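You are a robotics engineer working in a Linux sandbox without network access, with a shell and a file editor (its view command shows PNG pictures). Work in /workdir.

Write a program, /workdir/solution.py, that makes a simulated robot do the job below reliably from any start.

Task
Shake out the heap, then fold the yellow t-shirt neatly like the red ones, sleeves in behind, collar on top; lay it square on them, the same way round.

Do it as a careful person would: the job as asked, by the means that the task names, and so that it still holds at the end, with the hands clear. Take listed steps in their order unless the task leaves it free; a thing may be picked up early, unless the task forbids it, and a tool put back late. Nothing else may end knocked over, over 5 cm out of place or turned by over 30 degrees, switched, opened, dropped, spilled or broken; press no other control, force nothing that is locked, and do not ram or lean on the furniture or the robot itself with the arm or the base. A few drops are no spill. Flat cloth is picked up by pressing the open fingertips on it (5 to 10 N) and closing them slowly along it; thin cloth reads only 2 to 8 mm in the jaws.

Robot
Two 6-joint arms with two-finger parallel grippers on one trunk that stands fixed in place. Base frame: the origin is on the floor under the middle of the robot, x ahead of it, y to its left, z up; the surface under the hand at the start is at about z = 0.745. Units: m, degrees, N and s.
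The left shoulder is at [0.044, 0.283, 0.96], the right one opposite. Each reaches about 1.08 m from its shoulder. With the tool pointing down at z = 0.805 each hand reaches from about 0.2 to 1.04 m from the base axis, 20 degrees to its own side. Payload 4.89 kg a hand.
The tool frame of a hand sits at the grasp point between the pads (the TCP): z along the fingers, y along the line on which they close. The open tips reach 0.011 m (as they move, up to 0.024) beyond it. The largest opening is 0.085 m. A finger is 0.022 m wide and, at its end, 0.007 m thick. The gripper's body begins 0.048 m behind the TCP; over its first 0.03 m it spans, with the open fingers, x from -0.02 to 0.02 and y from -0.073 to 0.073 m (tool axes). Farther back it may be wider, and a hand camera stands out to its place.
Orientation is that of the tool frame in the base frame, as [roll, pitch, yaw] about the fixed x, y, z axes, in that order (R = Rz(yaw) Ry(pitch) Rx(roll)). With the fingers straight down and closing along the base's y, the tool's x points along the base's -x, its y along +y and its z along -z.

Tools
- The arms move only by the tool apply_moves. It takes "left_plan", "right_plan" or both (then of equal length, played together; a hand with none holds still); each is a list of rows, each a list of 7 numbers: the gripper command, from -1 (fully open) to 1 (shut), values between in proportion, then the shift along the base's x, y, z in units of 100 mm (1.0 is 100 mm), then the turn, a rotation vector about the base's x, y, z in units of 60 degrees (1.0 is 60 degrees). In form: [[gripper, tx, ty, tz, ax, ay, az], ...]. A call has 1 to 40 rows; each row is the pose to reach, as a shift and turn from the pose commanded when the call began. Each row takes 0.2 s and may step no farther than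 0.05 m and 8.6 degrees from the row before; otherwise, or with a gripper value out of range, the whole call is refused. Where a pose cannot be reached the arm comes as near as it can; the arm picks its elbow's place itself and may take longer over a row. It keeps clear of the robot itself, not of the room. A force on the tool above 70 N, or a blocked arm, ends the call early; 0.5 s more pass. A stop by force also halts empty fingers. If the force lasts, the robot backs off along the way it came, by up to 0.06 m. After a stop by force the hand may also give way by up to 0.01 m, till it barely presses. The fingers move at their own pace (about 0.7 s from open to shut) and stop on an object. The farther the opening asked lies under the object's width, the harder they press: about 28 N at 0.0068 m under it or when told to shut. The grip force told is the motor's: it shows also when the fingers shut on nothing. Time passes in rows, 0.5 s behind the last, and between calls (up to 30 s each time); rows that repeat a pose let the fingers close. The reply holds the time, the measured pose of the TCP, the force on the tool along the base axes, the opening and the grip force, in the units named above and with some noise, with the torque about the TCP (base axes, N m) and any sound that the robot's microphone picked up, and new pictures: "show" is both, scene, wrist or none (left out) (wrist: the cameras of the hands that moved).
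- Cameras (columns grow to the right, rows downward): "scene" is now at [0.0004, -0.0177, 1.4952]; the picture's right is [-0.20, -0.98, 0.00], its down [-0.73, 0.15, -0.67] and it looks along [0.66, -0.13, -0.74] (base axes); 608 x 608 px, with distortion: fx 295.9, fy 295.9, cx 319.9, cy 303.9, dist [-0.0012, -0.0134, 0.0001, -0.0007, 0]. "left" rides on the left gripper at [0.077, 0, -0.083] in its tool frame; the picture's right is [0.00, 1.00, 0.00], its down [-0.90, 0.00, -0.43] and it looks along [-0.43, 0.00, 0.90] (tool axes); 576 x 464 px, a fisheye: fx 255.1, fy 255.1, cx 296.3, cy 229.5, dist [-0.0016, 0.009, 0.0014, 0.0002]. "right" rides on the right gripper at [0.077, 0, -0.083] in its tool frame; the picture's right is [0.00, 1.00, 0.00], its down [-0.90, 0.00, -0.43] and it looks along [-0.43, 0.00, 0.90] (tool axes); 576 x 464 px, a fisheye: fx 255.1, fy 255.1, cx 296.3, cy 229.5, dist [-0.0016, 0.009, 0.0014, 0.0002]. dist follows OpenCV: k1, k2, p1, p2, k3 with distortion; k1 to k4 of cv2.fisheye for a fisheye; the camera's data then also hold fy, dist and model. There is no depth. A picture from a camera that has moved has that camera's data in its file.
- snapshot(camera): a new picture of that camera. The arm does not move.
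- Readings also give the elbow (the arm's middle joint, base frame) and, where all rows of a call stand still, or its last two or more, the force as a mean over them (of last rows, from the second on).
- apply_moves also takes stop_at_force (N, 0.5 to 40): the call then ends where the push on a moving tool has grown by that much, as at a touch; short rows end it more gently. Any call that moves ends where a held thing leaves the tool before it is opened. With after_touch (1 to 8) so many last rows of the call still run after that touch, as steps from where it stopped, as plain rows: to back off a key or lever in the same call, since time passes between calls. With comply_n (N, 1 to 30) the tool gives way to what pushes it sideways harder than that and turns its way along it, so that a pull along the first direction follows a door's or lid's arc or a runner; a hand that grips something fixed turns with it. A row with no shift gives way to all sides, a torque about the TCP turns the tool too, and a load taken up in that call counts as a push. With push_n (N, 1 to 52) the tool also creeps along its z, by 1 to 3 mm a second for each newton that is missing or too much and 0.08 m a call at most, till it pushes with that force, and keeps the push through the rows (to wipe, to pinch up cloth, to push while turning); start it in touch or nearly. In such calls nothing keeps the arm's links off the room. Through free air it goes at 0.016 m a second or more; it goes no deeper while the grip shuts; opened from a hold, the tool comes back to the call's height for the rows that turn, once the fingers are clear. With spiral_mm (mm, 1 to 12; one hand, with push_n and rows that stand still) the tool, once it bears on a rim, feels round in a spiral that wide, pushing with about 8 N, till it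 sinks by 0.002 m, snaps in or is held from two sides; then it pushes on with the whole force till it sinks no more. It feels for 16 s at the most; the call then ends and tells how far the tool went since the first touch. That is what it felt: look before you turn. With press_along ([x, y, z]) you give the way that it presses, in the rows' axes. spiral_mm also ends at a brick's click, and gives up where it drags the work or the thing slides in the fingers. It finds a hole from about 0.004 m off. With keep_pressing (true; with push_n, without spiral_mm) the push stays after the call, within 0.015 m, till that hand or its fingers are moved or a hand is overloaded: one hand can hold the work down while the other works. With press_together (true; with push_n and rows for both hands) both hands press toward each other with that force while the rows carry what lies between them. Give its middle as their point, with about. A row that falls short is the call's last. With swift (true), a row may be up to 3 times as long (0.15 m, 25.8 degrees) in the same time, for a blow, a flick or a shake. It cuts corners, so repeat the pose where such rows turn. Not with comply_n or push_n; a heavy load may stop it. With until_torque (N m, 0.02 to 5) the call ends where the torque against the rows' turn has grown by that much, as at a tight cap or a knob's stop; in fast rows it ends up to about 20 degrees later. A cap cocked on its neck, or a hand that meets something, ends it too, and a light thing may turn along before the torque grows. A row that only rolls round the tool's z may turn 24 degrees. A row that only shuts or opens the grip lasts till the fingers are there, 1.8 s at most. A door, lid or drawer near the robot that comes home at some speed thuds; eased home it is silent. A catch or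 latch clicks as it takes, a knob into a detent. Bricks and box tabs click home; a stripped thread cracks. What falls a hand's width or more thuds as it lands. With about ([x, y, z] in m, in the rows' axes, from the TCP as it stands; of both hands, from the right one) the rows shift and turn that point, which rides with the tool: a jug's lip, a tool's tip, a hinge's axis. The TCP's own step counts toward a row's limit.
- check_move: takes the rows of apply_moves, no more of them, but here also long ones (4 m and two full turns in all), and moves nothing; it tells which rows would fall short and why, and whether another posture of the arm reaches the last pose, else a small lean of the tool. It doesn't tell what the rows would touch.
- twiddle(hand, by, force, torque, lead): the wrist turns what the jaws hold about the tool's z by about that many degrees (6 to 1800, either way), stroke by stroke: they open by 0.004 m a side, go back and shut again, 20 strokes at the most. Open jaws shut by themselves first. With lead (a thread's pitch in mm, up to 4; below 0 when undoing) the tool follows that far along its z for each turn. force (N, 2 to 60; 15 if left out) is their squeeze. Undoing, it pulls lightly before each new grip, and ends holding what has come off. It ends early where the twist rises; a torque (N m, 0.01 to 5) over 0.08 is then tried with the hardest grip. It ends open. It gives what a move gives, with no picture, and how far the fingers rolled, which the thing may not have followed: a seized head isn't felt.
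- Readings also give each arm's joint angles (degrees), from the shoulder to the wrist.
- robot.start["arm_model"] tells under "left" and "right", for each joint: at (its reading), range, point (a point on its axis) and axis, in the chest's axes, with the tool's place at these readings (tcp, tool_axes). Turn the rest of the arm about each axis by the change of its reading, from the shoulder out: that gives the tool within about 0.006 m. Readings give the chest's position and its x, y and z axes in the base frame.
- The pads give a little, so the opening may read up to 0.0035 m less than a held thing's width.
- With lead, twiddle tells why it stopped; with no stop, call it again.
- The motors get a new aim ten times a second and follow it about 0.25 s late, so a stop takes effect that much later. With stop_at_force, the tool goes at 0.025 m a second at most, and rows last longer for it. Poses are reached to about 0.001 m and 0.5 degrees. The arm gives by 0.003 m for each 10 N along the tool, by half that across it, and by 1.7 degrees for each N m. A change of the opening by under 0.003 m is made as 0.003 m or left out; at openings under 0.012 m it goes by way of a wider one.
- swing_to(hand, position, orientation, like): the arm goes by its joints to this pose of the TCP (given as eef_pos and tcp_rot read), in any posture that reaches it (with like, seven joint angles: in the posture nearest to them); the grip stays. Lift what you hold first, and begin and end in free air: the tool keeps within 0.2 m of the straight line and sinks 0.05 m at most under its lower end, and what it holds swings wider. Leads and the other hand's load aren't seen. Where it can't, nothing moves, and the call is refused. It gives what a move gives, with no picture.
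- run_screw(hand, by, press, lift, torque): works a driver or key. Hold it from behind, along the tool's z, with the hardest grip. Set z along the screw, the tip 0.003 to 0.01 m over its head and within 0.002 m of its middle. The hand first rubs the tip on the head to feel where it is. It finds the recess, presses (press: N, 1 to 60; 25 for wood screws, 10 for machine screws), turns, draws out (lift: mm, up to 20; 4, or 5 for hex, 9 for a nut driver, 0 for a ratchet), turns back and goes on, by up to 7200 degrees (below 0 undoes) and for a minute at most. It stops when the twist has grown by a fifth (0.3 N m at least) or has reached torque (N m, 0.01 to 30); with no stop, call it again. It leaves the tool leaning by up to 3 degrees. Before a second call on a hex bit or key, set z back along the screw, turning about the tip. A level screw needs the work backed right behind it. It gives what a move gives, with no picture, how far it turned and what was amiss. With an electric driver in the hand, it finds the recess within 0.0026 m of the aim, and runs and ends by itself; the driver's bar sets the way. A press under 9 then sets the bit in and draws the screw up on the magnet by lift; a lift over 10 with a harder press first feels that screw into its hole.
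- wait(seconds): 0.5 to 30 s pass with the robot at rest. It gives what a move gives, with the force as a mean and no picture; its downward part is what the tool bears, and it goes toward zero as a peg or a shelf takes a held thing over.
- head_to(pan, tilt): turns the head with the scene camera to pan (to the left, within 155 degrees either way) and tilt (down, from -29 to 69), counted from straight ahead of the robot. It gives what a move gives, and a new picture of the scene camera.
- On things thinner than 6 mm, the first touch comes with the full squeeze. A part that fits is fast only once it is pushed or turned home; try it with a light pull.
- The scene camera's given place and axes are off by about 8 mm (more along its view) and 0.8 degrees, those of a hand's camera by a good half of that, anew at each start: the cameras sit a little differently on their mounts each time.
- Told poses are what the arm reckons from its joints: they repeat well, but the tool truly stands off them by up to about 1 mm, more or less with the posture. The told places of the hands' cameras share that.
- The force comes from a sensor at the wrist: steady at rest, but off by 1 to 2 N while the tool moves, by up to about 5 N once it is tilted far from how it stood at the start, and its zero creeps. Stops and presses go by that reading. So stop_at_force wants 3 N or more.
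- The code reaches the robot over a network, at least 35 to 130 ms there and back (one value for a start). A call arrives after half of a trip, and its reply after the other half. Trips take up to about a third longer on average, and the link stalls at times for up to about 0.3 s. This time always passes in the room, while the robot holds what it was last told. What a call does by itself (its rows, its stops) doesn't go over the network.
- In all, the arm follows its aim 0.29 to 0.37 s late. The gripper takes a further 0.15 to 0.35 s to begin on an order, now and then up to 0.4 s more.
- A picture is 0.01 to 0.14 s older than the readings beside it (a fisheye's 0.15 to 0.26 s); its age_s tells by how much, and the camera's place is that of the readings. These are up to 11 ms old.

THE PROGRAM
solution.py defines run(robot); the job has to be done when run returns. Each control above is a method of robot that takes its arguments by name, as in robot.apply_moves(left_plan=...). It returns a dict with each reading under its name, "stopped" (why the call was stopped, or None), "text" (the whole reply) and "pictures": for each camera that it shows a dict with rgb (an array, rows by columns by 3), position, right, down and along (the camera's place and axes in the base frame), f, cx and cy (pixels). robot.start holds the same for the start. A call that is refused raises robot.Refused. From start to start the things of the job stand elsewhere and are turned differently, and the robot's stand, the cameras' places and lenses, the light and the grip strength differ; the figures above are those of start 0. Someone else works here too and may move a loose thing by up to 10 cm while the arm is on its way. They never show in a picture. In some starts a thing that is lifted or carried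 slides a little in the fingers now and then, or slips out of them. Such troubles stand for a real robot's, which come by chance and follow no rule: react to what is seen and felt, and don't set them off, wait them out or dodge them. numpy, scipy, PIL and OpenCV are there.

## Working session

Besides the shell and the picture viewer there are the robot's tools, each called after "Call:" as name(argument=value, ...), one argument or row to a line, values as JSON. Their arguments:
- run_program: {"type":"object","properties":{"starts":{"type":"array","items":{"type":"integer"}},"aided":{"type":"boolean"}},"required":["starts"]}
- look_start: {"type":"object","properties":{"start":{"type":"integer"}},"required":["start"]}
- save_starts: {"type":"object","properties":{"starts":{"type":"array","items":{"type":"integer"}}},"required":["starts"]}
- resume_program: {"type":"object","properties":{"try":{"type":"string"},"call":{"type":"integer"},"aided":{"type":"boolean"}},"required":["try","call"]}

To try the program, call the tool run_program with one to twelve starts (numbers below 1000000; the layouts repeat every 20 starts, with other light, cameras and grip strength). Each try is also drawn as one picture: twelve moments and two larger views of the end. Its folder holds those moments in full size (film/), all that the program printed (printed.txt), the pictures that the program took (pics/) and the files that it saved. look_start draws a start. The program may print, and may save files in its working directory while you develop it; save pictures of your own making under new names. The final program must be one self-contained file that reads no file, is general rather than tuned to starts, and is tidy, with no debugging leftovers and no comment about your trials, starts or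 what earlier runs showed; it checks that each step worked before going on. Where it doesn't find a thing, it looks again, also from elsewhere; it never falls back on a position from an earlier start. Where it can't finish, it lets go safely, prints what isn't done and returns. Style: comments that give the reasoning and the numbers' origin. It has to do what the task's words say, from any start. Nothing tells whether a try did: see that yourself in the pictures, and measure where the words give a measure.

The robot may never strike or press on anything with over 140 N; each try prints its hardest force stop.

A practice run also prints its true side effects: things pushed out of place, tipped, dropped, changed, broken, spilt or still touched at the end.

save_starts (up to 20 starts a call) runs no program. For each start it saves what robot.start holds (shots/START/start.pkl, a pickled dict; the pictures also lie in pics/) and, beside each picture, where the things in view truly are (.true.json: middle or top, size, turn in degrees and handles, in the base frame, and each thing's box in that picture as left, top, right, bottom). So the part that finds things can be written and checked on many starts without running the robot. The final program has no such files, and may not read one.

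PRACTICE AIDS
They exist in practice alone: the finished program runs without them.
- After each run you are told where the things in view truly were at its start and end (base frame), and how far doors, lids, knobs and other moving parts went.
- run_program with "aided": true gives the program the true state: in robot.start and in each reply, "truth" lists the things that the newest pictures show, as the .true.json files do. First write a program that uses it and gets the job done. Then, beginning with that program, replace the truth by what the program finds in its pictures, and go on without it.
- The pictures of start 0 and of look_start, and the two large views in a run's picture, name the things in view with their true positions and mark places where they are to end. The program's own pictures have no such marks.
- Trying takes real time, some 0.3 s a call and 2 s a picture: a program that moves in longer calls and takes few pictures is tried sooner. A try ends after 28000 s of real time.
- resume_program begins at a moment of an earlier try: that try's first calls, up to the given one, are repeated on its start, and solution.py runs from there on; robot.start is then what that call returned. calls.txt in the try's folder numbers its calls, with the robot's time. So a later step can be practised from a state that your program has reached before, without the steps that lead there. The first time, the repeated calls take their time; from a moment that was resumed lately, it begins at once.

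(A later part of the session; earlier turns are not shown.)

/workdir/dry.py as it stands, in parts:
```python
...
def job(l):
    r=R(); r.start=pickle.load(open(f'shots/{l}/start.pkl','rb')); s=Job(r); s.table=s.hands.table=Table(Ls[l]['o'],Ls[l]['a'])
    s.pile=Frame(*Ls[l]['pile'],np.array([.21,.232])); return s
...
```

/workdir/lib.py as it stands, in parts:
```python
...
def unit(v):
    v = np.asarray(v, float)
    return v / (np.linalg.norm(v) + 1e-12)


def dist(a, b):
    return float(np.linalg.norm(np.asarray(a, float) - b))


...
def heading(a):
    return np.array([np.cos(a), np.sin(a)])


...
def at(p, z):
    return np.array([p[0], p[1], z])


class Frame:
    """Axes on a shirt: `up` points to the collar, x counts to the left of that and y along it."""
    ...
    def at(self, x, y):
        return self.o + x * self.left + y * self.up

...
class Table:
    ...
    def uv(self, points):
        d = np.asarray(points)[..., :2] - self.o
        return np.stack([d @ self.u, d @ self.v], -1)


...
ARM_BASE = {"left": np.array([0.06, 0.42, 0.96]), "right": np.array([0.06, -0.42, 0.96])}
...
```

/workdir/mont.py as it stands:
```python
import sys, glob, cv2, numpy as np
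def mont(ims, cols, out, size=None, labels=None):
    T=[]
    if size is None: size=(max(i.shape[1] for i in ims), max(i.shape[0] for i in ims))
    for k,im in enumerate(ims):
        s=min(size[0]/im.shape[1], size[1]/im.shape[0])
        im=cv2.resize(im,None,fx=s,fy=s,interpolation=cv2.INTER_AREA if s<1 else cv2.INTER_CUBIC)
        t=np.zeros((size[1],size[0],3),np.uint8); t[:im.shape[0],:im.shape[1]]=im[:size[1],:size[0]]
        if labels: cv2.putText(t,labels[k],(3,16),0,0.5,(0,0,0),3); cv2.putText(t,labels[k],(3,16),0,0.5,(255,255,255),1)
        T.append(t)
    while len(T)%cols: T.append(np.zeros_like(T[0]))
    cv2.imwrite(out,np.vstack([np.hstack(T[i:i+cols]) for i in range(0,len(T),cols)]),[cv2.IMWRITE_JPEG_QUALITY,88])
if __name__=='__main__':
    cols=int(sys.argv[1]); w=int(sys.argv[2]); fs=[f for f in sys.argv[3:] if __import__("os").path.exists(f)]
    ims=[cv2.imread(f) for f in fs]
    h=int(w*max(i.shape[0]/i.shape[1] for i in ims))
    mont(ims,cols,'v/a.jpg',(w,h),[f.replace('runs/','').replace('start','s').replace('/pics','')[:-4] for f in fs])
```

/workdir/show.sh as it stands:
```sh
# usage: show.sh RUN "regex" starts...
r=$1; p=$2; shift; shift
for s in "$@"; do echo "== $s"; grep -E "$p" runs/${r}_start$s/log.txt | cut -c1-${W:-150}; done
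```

View /workdir/v/a.jpg

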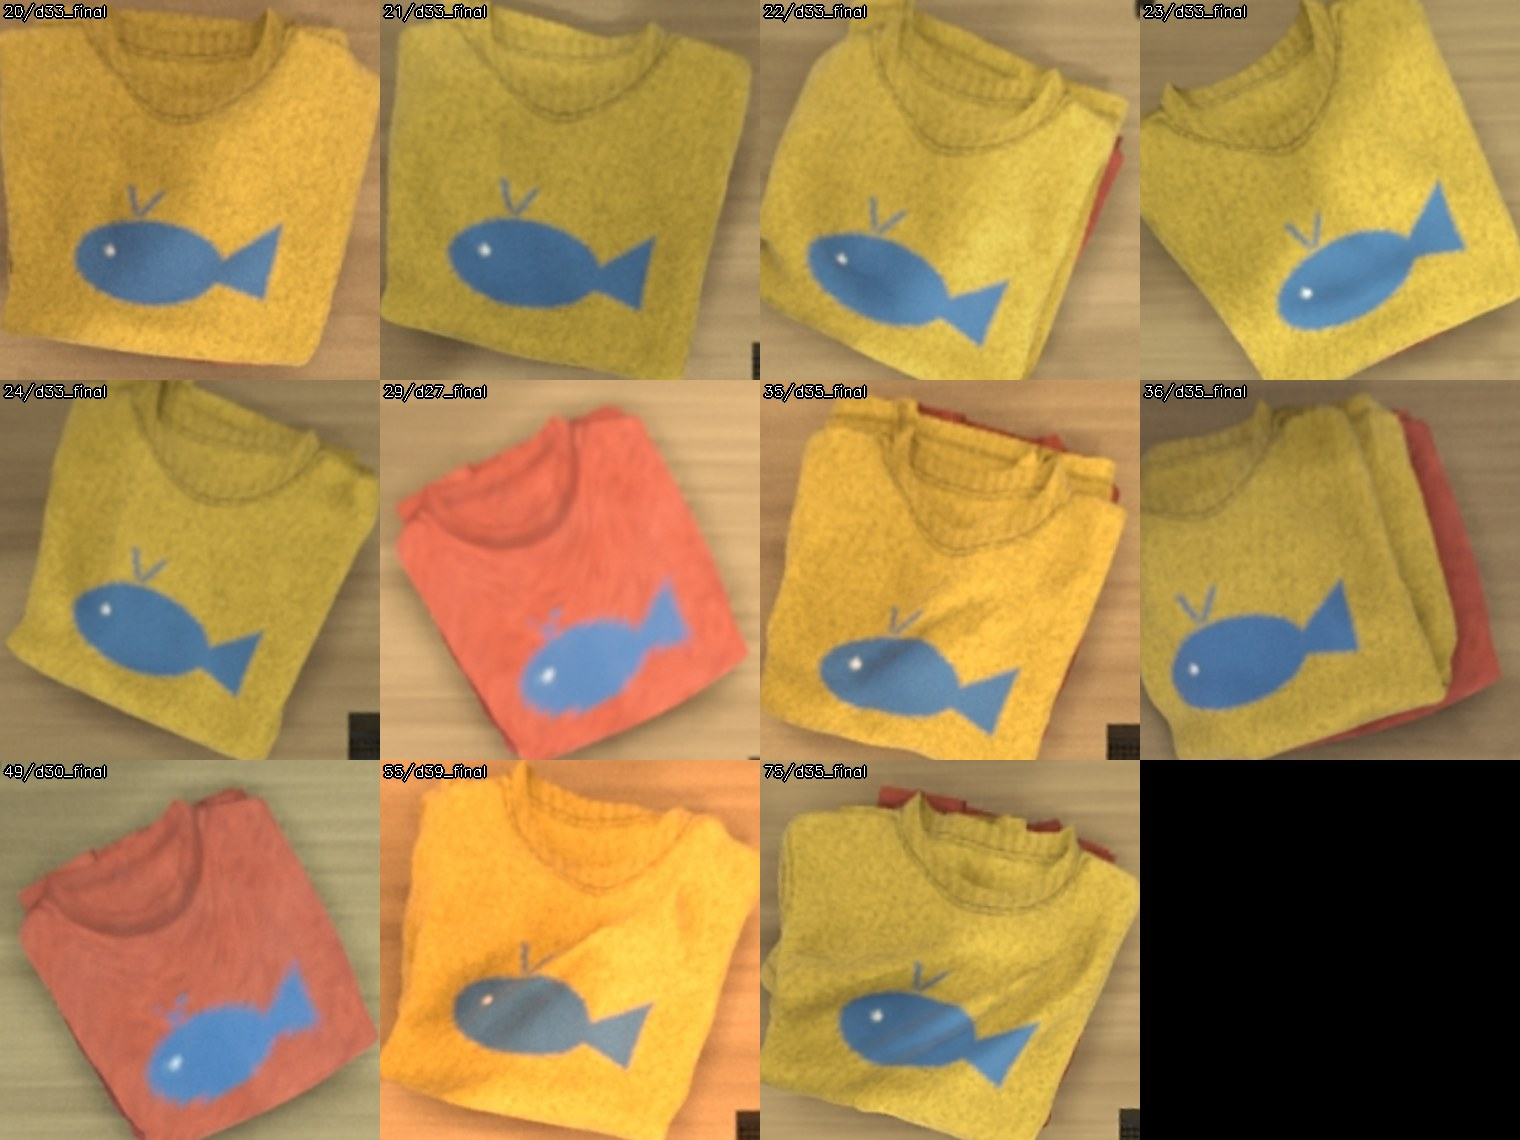

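```bash
cd /workdir; cat > g1.py <<'E'
from dry import *
for l in range(20):
    s=job(l)
    if l==16: s.pile=Frame((0.968,-0.348),heading(np.radians(64)),s.pile.size)
    P=s.pile; n=unit(ARM_BASE['left'][:2]-P.o)
    print(l,'table',s.table.o.round(2),round(np.degrees(s.table.yaw)),'pile',P.o.round(3),round(np.degrees(np.arctan2(P.up[1],P.up[0]))),'uv',s.table.uv(P.o).round(2),'nearer',np.round([n@P.left,n@P.up],2),
      'L near/far',[round(dist(P.at(0.09,y),ARM_BASE['left'][:2]),3) for y in (-0.09,0.12)],'R',round(dist(P.o,ARM_BASE['right'][:2]),2))
E
python3 g1.py; W=220 sh show.sh 029 "STEP|SETB|pull|choice|side|strip|lay|strain" 29 36; ls runs/029_start29 runs/029_start36
```

```text
0 table [0.35 0.11] 0 pile [ 0.543 -0.503] -8 uv [0.19 0.62] nearer [ 0.81 -0.58] L near/far [0.916, 1.049] R 0.49
1 table [0.45 0.22] 0 pile [ 0.638 -0.437] -13 uv [0.2  0.65] nearer [ 0.68 -0.73] L near/far [0.907, 1.071] R 0.58
2 table [0.4  0.08] 0 pile [ 0.662 -0.508] -25 uv [0.26 0.58] nearer [ 0.53 -0.85] L near/far [0.983, 1.17] R 0.61
3 table [0.4  0.07] -1 pile [ 0.64  -0.585] 27 uv [0.26 0.65] nearer [ 1.   -0.04] L near/far [1.07, 1.083] R 0.6
4 table [0.23 0.11] 0 pile [ 0.479 -0.57 ] -24 uv [0.24 0.69] nearer [ 0.68 -0.73] L near/far [0.948, 1.111] R 0.45
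5 table [0.3  0.16] 0 pile [ 0.551 -0.432] 18 uv [0.25 0.59] nearer [ 0.98 -0.21] L near/far [0.879, 0.93] R 0.49
6 table [0.39 0.17] 0 pile [ 0.67  -0.473] 13 uv [0.27 0.64] nearer [ 0.93 -0.36] L near/far [0.966, 1.051] R 0.61
7 table [0.35 0.21] 0 pile [ 0.611 -0.389] 30 uv [0.26 0.6 ] nearer [ 1.   -0.07] L near/far [0.886, 0.907] R 0.55
8 table [0.19 0.17] 0 pile [ 0.46  -0.497] 13 uv [0.27 0.66] nearer [ 0.98 -0.19] L near/far [0.898, 0.944] R 0.41
9 table [ 0.44 -0.18] 0 pile [ 0.66  -0.851] 27 uv [0.22 0.67] nearer [1.   0.02] L near/far [1.321, 1.318] R 0.74
10 table [0.24 0.41] 0 pile [ 0.428 -0.213] -14 uv [0.19 0.63] nearer [ 0.72 -0.7 ] L near/far [0.605, 0.766] R 0.42
11 table [0.4  0.18] 0 pile [ 0.59  -0.472] 9 uv [0.18 0.65] nearer [ 0.93 -0.37] L near/far [0.922, 1.009] R 0.53
12 table [0.19 0.06] 0 pile [ 0.39  -0.615] -19 uv [0.2  0.68] nearer [ 0.81 -0.59] L near/far [0.961, 1.095] R 0.38
13 table [0.26 0.12] 0 pile [ 0.426 -0.532] -8 uv [0.16 0.65] nearer [ 0.87 -0.49] L near/far [0.898, 1.01] R 0.38
14 table [0.35 0.32] 0 pile [ 0.614 -0.369] 21 uv [0.26 0.69] nearer [ 0.97 -0.25] L near/far [0.856, 0.917] R 0.56
15 table [0.45 0.06] 0 pile [ 0.687 -0.619] -15 uv [0.23 0.68] nearer [ 0.69 -0.72] L near/far [1.086, 1.246] R 0.66
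16 table [ 0.37 -0.1 ] 45 pile [ 0.968 -0.348] 64 uv [0.25 0.6 ] nearer [0.97 0.25] L near/far [1.129, 1.077] R 0.91
17 table [0.4  0.02] 0 pile [ 0.639 -0.628] -2 uv [0.24 0.65] nearer [ 0.86 -0.51] L near/far [1.074, 1.191] R 0.62
18 table [ 0.37 -0.1 ] 45 pile [ 0.943 -0.384] 28 uv [0.2  0.61] nearer [ 0.94 -0.34] L near/far [1.081, 1.159] R 0.88
19 table [0.45 0.12] 0 pile [ 0.679 -0.471] 13 uv [0.23 0.59] nearer [ 0.93 -0.37] L near/far [0.969, 1.056] R 0.62
== 29
STEP survey 0.0
STEP shake_out 15.5
  choice 0.036 0.0 ['right'] {} skew 0.0
  choice 0.306 0.008 ['left'] {} skew 0.0
STEP lay_flat 74.3
TRUTH lay_flat open 0.64 top 0.785 [[0.801, -0.241, 0.747], [0.763, -0.565, 0.747], [0.515, -0.61, 0.747], [0.518, -0.132, 0.698]] [0.544, -0.365, 0.747] box [[0.518, -0.132, 0.698], [0.509, -0.622, 0.756], [0.772, -0.57
  choice 1.694 1.051 ['left', 'right'] {'lroll': (0.3, 1), 'lspan': (0.8, 8)} skew 0.0
  choice 1.137 0.55 ['left', 'right'] {'lroll': (0.3, 1), 'lspan': (0.3, 8)} skew 0.0
  lay 0.516 0.471
   strain 0.618 11 {'lspan': (0.4, 9)}
TRUTH lay_flat open 0.94 top 0.772 [[0.933, -0.196, 0.747], [0.921, -0.532, 0.747], [0.585, -0.546, 0.746], [0.566, -0.195, 0.746]] [0.455, -0.359, 0.747] box [[0.523, -0.158, 0.738], [0.512, -0.552, 0.751], [0.927, -0.5
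STEP fold_right_side 118.4
TRUTH fold_right_side open 0.94 top 0.772 [[0.933, -0.196, 0.747], [0.921, -0.532, 0.747], [0.585, -0.546, 0.746], [0.566, -0.195, 0.746]] [0.455, -0.359, 0.747] box [[0.523, -0.158, 0.738], [0.512, -0.552, 0.751], [0.92
  side 1 0.02 0.178
  side 1 0.38 0.214
  choice 7.065 4.633 ['left', 'right'] {'lspan': (4.0, 1), 'ltop': (0.7, 1)} skew -0.8
  choice 0.001 0.0 ['right'] {} skew 0.0
TRUTH fold_right_side open 0.84 top 0.774 [[0.943, -0.211, 0.747], [0.912, -0.412, 0.761], [0.596, -0.544, 0.746], [0.577, -0.196, 0.746]] [0.462, -0.358, 0.747] box [[0.52, -0.553, 0.754], [0.927, -0.467, 0.747], [0.943
  side 1 0.02 0.106
  side 1 0.38 0.212
  choice 0.001 0.0 ['right'] {} skew 0.0
TRUTH fold_right_side open 0.74 top 0.78 [[0.943, -0.211, 0.747], [0.908, -0.408, 0.76], [0.578, -0.404, 0.754], [0.578, -0.196, 0.746]] [0.464, -0.36, 0.747] box [[0.473, -0.462, 0.755], [0.927, -0.467, 0.747], [0.943, 
  side 1 0.02 0.104
  side 1 0.38 0.11
STEP fold_left_side 157.4
TRUTH fold_left_side open 0.74 top 0.78 [[0.943, -0.211, 0.747], [0.908, -0.408, 0.76], [0.578, -0.404, 0.754], [0.578, -0.196, 0.746]] [0.464, -0.36, 0.747] box [[0.473, -0.462, 0.755], [0.927, -0.467, 0.747], [0.943, -
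  side -1 0.019 0.17
  side -1 0.38 0.212
  choice 0.061 0.0 ['left', 'right'] {} skew 0.0
TRUTH fold_left_side open 0.55 top 0.782 [[0.939, -0.314, 0.762], [0.909, -0.397, 0.759], [0.581, -0.392, 0.754], [0.579, -0.289, 0.759]] [0.466, -0.348, 0.747] box [[0.475, -0.449, 0.755], [0.929, -0.456, 0.747], [0.942
  side -1 0.019 0.108
  side -1 0.38 0.112
STEP fold_in_half 179.2
strip [0.932, -0.37] [-0.999, 0.034] [0.214, 0.487] [0.197, 0.215, 0.224, 0.223, 0.217, 0.209, 0.205, 0.203] 0.113
  choice 0.257 0.081 ['left', 'right'] {} skew 0.0
  pull 0.1
SETBACK fold_in_half Setback('the cloth is not where it was')
STEP fold_in_half 203.3
SETBACK fold_in_half Setback('an edge of the shirt is missing')
== 36
STEP survey 0.0
STEP shake_out 15.1
  choice 0.044 0.0 ['right'] {} skew 0.0
  choice 0.0 0.0 ['left'] {} skew 0.0
STEP lay_flat 79.4
TRUTH lay_flat open 0.61 top 0.794 [[0.7, 0.122, 0.747], [0.899, -0.138, 0.747], [0.769, -0.346, 0.746], [0.423, 0.01, 0.726]] [0.599, -0.174, 0.747] box [[0.422, -0.025, 0.741], [0.765, -0.358, 0.755], [0.914, -0.129, 0
  choice 0.453 0.239 ['left', 'right'] {} skew 0.0
  lay 0.522 0.49
TRUTH lay_flat open 0.92 top 0.77 [[0.804, 0.205, 0.747], [1.01, -0.055, 0.747], [0.736, -0.286, 0.752], [0.516, -0.049, 0.746]] [0.554, -0.233, 0.747] box [[0.737, -0.343, 0.752], [1.019, -0.048, 0.761], [0.804, 0.205, 
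STEP fold_right_side 114.5
TRUTH fold_right_side open 0.92 top 0.77 [[0.804, 0.205, 0.747], [1.01, -0.055, 0.747], [0.736, -0.286, 0.752], [0.516, -0.049, 0.746]] [0.554, -0.233, 0.747] box [[0.737, -0.343, 0.752], [1.019, -0.048, 0.761], [0.804, 
  side 1 0.018 0.174
  side 1 0.38 0.214
  choice 4.57 2.446 ['left', 'right'] {'lspan': (1.8, 1), 'ltop': (0.7, 1), 'lshelf': (0.6, 6)} skew -0.8
  choice 0.404 0.135 ['right'] {} skew 0.0
TRUTH fold_right_side open 0.82 top 0.779 [[0.811, 0.198, 0.749], [0.933, 0.025, 0.77], [0.742, -0.282, 0.753], [0.525, -0.045, 0.746]] [0.562, -0.23, 0.747] box [[0.748, -0.338, 0.754], [0.974, 0.01, 0.75], [0.811, 0.19
  side 1 0.032 0.097
  side 1 0.38 0.215
  choice 0.003 0.0 ['right'] {} skew 0.0
TRUTH fold_right_side open 0.73 top 0.779 [[0.811, 0.198, 0.749], [0.924, 0.027, 0.776], [0.671, -0.22, 0.763], [0.526, -0.045, 0.746]] [0.567, -0.232, 0.747] box [[0.634, -0.299, 0.749], [0.977, 0.007, 0.749], [0.811, 0
  side 1 0.027 0.102
  side 1 0.38 0.113
STEP fold_left_side 154.6
TRUTH fold_left_side open 0.73 top 0.779 [[0.811, 0.198, 0.749], [0.924, 0.027, 0.776], [0.671, -0.22, 0.763], [0.526, -0.045, 0.746]] [0.567, -0.232, 0.747] box [[0.634, -0.299, 0.749], [0.977, 0.007, 0.749], [0.811, 0.
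  side -1 0.02 0.177
  side -1 0.38 0.231
  choice 0.338 0.115 ['left', 'right'] {} skew 0.0
TRUTH fold_left_side open 0.52 top 0.788 [[0.893, 0.101, 0.767], [0.927, 0.031, 0.771], [0.703, -0.228, 0.764], [0.627, -0.181, 0.762]] [0.594, -0.259, 0.758] box [[0.541, -0.205, 0.749], [0.654, -0.312, 0.75], [0.985, 0
  side -1 0.024 0.109
  side -1 0.38 0.069
STEP fold_in_half 176.4
strip [0.927, 0.073] [-0.703, -0.711] [0.209, 0.494] [0.208, 0.222, 0.228, 0.22, 0.21, 0.198, 0.188, 0.176] 0.116
  choice 0.245 0.055 ['left', 'right'] {} skew 0.0
  pull 0
STEP carry 196.9
  choice 1.349 0.766 ['left', 'right'] {'lshelf': (0.4, 0), 'lspan': (0.6, 9)} skew 0.0
   strain 0.898 4 {'lspan': (0.7, 2)}
   strain 1.045 3 {'lspan': (1.0, 0)}
STEP square_up 230.6
  choice 18.177 9.053 ['right'] {'rspan': (9.1, 0)} skew 0.0
SETBACK square_up Setback('the cloth lies out of reach')
STEP square_up 239.4
  choice 18.393 9.162 ['right'] {'rspan': (9.2, 0)} skew 0.0
SETBACK square_up Setback('the cloth lies out of reach')
runs/029_start29:
calls.txt
d01_pile.png
d02_pile.png
d03_shake_out.png
d04_aim.png
d05_left.png
d06_aim.png
d07_left.png
d08_shake_out.png
d09_lay_flat.png
d10_aim.png
d11_aim.png
d12_lay_flat.png
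d13_fold_right_side.png
d14_aim.png
d15_fold_right_side.png
d16_aim.png
d17_fold_right_side.png
d18_fold_left_side.png
d19_aim.png
d20_aim.png
d21_fold_left_side.png
d22_fold_in_half.png
d23_aim.png
d24_aim.png
d25_aimfail.png
d26_fold_in_half.png
d27_final.png
film
film.png
log.txt
pics
printed.txt
solution.py
state_00000.0_survey.pkl
state_00015.5_shake_out.pkl
state_00074.3_lay_flat.pkl
state_00118.4_fold_right_side.pkl
state_00157.4_fold_left_side.pkl
state_00179.2_fold_in_half.pkl
state_00203.3_fold_in_half.pkl

runs/029_start36:
calls.txt
d01_pile.png
d02_pile.png
d03_shake_out.png
d04_aim.png
d05_left.png
d06_aim.png
d07_left.png
d08_shake_out.png
d09_lay_flat.png
d10_aim.png
d11_aim.png
d12_lay_flat.png
d13_fold_right_side.png
d14_aim.png
d15_fold_right_side.png
d16_aim.png
d17_fold_right_side.png
d18_fold_left_side.png
d19_aim.png
d20_aim.png
d21_fold_left_side.png
d22_fold_in_half.png
d23_aim.png
d24_aim.png
d25_aim.png
d26_aim.png
d27_carry.png
d28_pile.png
d29_aim.png
d30_aim.png
d31_hang.png
d32_drape.png
d33_stack.png
d34_stack.png
d35_final.png
film
film.png
log.txt
pics
printed.txt
solution.py
state_00000.0_survey.pkl
state_00015.1_shake_out.pkl
state_00079.4_lay_flat.pkl
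state_00114.5_fold_right_side.pkl
state_00154.6_fold_left_side.pkl
state_00176.4_fold_in_half.pkl
state_00196.9_carry.pkl
state_00230.6_square_up.pkl
state_00239.4_square_up.pkl
```

```bash
cd /workdir; python3 mont.py 4 400 runs/029_start29/d22* runs/029_start29/d25* runs/029_start29/d26* runs/029_start49/d*aimfail*; grep -A14 "STEP fold_in_half 179" runs/029_start29/log.txt | cut -c1-260; grep -A8 "STEP fold_in_half 203" runs/029_start29/log.txt | cut -c1-260;  grep -B12 -A3 "SETBACK" runs/029_start37/log.txt | cut -c1-700
```

```text
STEP fold_in_half 179.2
TRUTH fold_in_half open 0.55 top 0.782 [[0.939, -0.314, 0.762], [0.909, -0.397, 0.759], [0.581, -0.392, 0.754], [0.579, -0.289, 0.759]] [0.466, -0.348, 0.747] box [[0.475, -0.449, 0.755], [0.929, -0.456, 0.747], [0.942, -0.272, 0.748], [0.475, -0.253, 0.752]]
strip [0.932, -0.37] [-0.999, 0.034] [0.214, 0.487] [0.197, 0.215, 0.224, 0.223, 0.217, 0.209, 0.205, 0.203] 0.113
  choice 0.257 0.081 ['left', 'right'] {} skew 0.0
   mv67 t=184.0 r=934 16 ('l', [0.4767, -0.2692, 0.8447], [0, -5], [-0.4, -0.1, -0.2], 0.04) ('r', [0.4805, -0.4367, 0.8449], [0, 0], [-0.4, 0.1, 0.8], 0.0405)  
  aim [0.012, 0.004]
  aim [0.005, 0.004]
   mv68 t=185.1 r=935 2 ('l', [0.4879, -0.2651, 0.8003], [0, -5], [0.0, 0.0, 0.0], 0.04) ('r', [0.4861, -0.4326, 0.7999], [0, 0], [-0.3, -0.1, 0.3], 0.0405)  
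   mv69 t=186.9 r=946 2 ('l', [0.4884, -0.2653, 0.7714], [0, -5], [-0.3, -0.2, 2.6], 0.04) ('r', [0.4865, -0.4326, 0.771], [0, 0], [-0.9, -0.3, 5.0], 0.0405)  
   mv70 t=187.8 r=953 1 ('l', [0.4883, -0.2653, 0.7711], [0, -5], [-0.4, 0.1, 4.2], 0.04) ('r', [0.4867, -0.4326, 0.7708], [0, 0], [-0.6, -0.1, 5.2], 0.0405)  
   mv71 t=193.4 r=1024 1 ('l', [0.4895, -0.2656, 0.7726], [0, -5], [0.4, -0.6, 8.3], 0.0039) ('r', [0.4869, -0.4325, 0.7722], [0, 0], [0.1, 0.3, 9.0], 0.0044)  
  pull 0.1
   mv72 t=198.5 r=1070 14 ('l', [0.7175, -0.267, 0.8732], [12, -22], [0.1, 0.2, -0.3], 0.0032) ('r', [0.7176, -0.4409, 0.8751], [0, 0], [-0.1, 0.2, -0.1], 0.0044)   RED [0.703, -0.851]
SETBACK fold_in_half Setback('the cloth is not where it was')
   mv73 t=199.8 r=1082 2 ('l', [0.7178, -0.2671, 0.8066], [12, -22], [0.3, -0.3, 0.1], 0.0032) ('r', [0.7175, -0.4417, 0.809], [0, 0], [0.1, 0.2, 0.2], 0.0044)   RED [0.703, -0.851]
STEP fold_in_half 203.3
   mv76 t=207.1 r=1114 15 ('l', [0.5929, -0.0573, 1.0933], [0, 0], [0.2, -0.4, -0.3], 0.0851) ('r', [0.7394, -0.3625, 1.1431], [0, 0], [-0.2, -0.1, -0.1], 0.0851)  
TRUTH fold_in_half open 0.32 top 0.785 [[0.871, -0.318, 0.762], [0.84, -0.401, 0.761], [0.689, -0.421, 0.765], [0.678, -0.271, 0.769]] [0.799, -0.359, 0.752] box [[0.613, -0.47, 0.754], [0.86, -0.459, 0.747], [0.876, -0.275, 0.749], [0.612, -0.258, 0.759]]
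SETBACK fold_in_half Setback('an edge of the shirt is missing')
   mv77 t=208.6 r=1115 1 ('l', [0.5926, -0.0574, 1.0936], [0, 0], [-0.4, 0.0, -0.1], 0.04) ('r', [0.7392, -0.3625, 1.1436], [0, 0], [0.1, -0.1, 0.2], 0.04)  
   mv78 t=209.4 r=1116 1 ('l', [0.5926, -0.0574, 1.0936], [0, 0], [-0.4, -0.1, 0.2], 0.04) ('r', [0.7392, -0.3625, 1.1436], [0, 0], [0.0, 0.3, 0.2], 0.04)  
   mv79 t=213.1 r=1119 15 ('r', [0.704, -0.8516, 1.0143], [0, 0], [0.1, 0.5, 0.6], 0.0851)   RED [0.703, -0.851]
TRUTH final open 0.32 top 0.785 [[0.871, -0.318, 0.762], [0.84, -0.401, 0.761], [0.689, -0.421, 0.765], [0.678, -0.271, 0.769]] [0.799, -0.359, 0.752] box [[0.613, -0.47, 0.754], [0.86, -0.459, 0.747], [0.876, -0.275, 0.749], [0.612, -0.258, 0.759]]
right_eef_pos: [0.5052, -0.3524, 0.8298]
right_tcp_rot: [-179.8, -0.1, -179.9]
right_wrist_force: [-0.5, -0.8, -0.6]
right_torque: [0.15, -0.11, -0.02]
right_gripper_width: 0.0043
right_gripper_force: 30.8
right_joint angles: [-8.6, 11.4, 0.0, 129.6, 141.0, 90.2, -8.7]
right_elbow: [0.1439, -0.426, 1.3771]
left joints allow a turn about the tool's z of: [240.0, -100.0]
chest position: [-0.0001, 0.0, 0.96]
chest axes: [[1.0, -0.0001, 0.0], [0.0001, 1.0, 0.0], [0.0, 0.0, 1.0]]
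head pan, tilt: [-3.5, 43.6]
SETBACK shake_out Setback('an arm fell short of its pose')
   mv63 t=162.2 r=1146 2 ('r', [0.4996, -0.3525, 0.8086], [16, 0], [-1.6, -0.2, 0.0], 0.0043)   RED [0.639, -0.628]
   mv64 t=163.7 r=1156 1 ('l', [0.6597, -0.2913, 0.8207], [19, 2], [-0.3, -0.8, 0.4], 0.0405) ('r', [0.4994, -0.3524, 0.8084], [16, 0], [-2.0, 0.0, -0.2], 0.0405)   RED [0.639, -0.628]
   mv65 t=165.0 r=1162 3 ('l', [0.66, -0.2915, 0.9278], [19, 2], [0.1, -1.1, -0.3], 0.0405) ('r', [0.4989, -0.3526, 0.929], [16, 0], [-1.3, -0.2, 0.3], 0.0405)   RED [0.639, -0.628]
```

View /workdir/v/a.jpg

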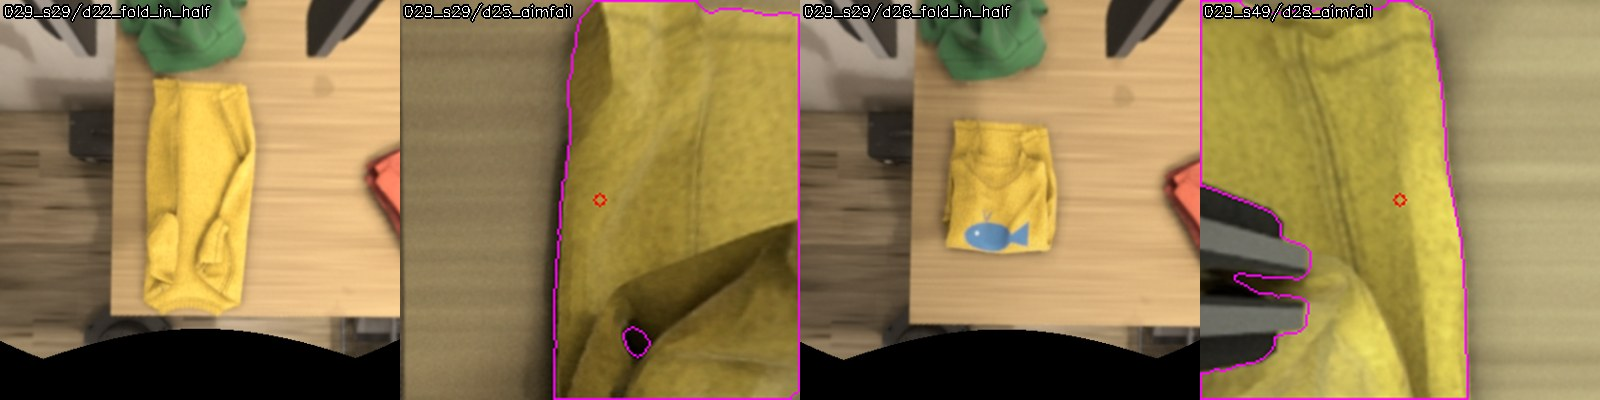

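```bash
cd /workdir; grep -B36 "SETBACK" runs/029_start37/log.txt | cut -c1-420 | head -28; W=200 sh show.sh 029 "STEP|SETB|gap|choice|strain" 37; ls runs/029_start37/*.png
```

```text
   mv54 t=142.3 r=1006 12 ('l', [0.6736, -0.0712, 1.1682], [6, -6], [0.0, -0.8, -0.6], 0.0024) ('r', [0.6749, -0.3245, 1.1678], [0, 0], [-0.1, -0.3, -1.3], 0.0043)  
   mv55 t=144.8 r=1022 3 ('l', [0.6731, -0.0369, 1.1683], [5, -6], [-0.6, -3.4, 0.1], 0.0024) ('r', [0.6755, -0.3593, 1.1682], [0, 0], [-0.8, 2.4, -1.0], 0.0043) stopped in row 2 (right hand): the force on the tool changed by as much as was asked; the commanded pose now lies on the row's line, as far along as the tool got SHORT
   mv56 t=145.7 r=1029 1 ('l', [0.6727, -0.0431, 1.1684], [5, -6], [0.0, -1.3, -0.2], 0.0024) ('r', [0.6749, -0.3529, 1.168], [0, 0], [-0.3, 0.1, -0.2], 0.0043)  
gap 0.306
   mv57 t=148.2 r=1049 9 ('l', [0.6724, -0.0433, 1.1683], [5, -6], [-0.1, -1.7, -0.3], 0.0024) ('r', [0.6749, -0.3524, 1.1685], [0, 0], [-0.8, 0.8, -0.9], 0.0043)  
   mv58 t=152.1 r=1080 15 ('l', [0.5048, -0.0452, 0.8007], [0, 0], [0.7, -1.4, 0.7], 0.0024) ('r', [0.5051, -0.3525, 0.8297], [0, 0], [0.1, 0.7, -0.2], 0.0043)   RED [0.639, -0.628]
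   mv59 t=153.4 r=1090 1 ('l', [0.5051, -0.0457, 0.801], [0, 0], [0.4, -0.2, 1.0], 0.0305)   RED [0.639, -0.628]
   mv60 t=156.9 r=1112 14 ('l', [0.645, -0.0983, 1.0533], [0, 0], [0.4, 0.1, 0.4], 0.0853)   RED [0.639, -0.628]
TRUTH left open 0.32 top 0.831 [[0.542, -0.055, 0.756], [0.529, -0.32, 0.812], [0.698, -0.452, 0.752], [0.658, -0.275, 0.783]] [0.664, -0.337, 0.772] box [[0.491, -0.089, 0.754], [0.503, -0.402, 0.783], [0.698, -0.452, 0.752], [0.542, -0.055, 0.756]]
  choice 1.817 0.738 ['left'] {'lspan': (0.7, 0)} skew 0.0
   strain 0.92 4 {}
   mv61 t=159.7 r=1130 9 ('l', [0.6598, -0.2906, 0.8432], [11, -11], [-0.8, -1.1, -0.5], 0.0451)   RED [0.639, -0.628]
  aim [0.006, 0.008]
   mv62 t=161.1 r=1138 4 ('l', [0.6596, -0.2921, 0.8212], [19, 2], [-0.2, -1.0, 0.6], 0.0451)  SHORT RED [0.639, -0.628]
clock: 161.1
left_eef_pos: [0.6596, -0.2921, 0.8212]
left_tcp_rot: [-172.6, 18.1, -152.3]
left_wrist_force: [-0.2, -1.0, 0.6]
left_torque: [0.12, 0.0, 0.06]
left_gripper_width: 0.0451
left_gripper_force: 0.0
left_joint angles: [45.5, 68.9, 0.0, 33.7, 115.4, 104.9, 70.3]
left_elbow: [0.3329, 0.1321, 1.1132]
left hand out of reach, approached as far as the arm can: row 3 (row 3: the arm would meet the other arm; short by 0.01 m and 6.0 degrees)
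right_eef_pos: [0.5052, -0.3524, 0.8298]
right_tcp_rot: [-179.8, -0.1, -179.9]
right_wrist_force: [-0.5, -0.8, -0.6]
right_torque: [0.15, -0.11, -0.02]
== 37
STEP survey 0.0
STEP shake_out 14.6
  choice 0.042 0.0 ['right'] {} skew 0.0
  choice 0.0 0.0 ['left'] {} skew 0.0
gap 0.52
  choice 0.019 0.0 ['left'] {} skew 0.0
gap 0.52
  choice 0.0 0.0 ['right'] {} skew 0.0
  choice 0.0 0.0 ['left'] {} skew 0.0
gap 0.306
  choice 1.817 0.738 ['left'] {'lspan': (0.7, 0)} skew 0.0
   strain 0.92 4 {}
SETBACK shake_out Setback('an arm fell short of its pose')
STEP shake_out 165.0
  choice 0.025 0.0 ['right'] {} skew 0.0
  choice 0.0 0.0 ['left'] {} skew 0.0
gap 0.52
  choice 0.014 0.0 ['left'] {} skew 0.0
gap 0.52
STEP lay_flat 257.7
  choice 0.065 0.038 ['left', 'right'] {} skew 0.0
STEP fold_right_side 288.8
  choice 0.664 0.456 ['left', 'right'] {'crowd': (0.4, 0)} skew 0.0
runs/029_start37/d01_pile.png
runs/029_start37/d02_pile.png
runs/029_start37/d03_shake_out.png
runs/029_start37/d04_aim.png
runs/029_start37/d05_left.png
runs/029_start37/d06_aim.png
runs/029_start37/d07_left.png
runs/029_start37/d08_aim.png
runs/029_start37/d09_shake_out.png
runs/029_start37/d10_aim.png
runs/029_start37/d11_left.png
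runs/029_start37/d12_left.png
runs/029_start37/d13_aim.png
runs/029_start37/d14_left.png
runs/029_start37/d15_aim.png
runs/029_start37/d16_shake_out.png
runs/029_start37/d17_aim.png
runs/029_start37/d18_left.png
runs/029_start37/d19_aim.png
runs/029_start37/d20_left.png
runs/029_start37/d21_aim.png
runs/029_start37/d22_shake_out.png
runs/029_start37/d23_lay_flat.png
runs/029_start37/d24_aim.png
runs/029_start37/d25_aim.png
runs/029_start37/d26_lay_flat.png
runs/029_start37/d27_fold_right_side.png
runs/029_start37/d28_aim.png
runs/029_start37/d29_aim.png
runs/029_start37/film.png
```

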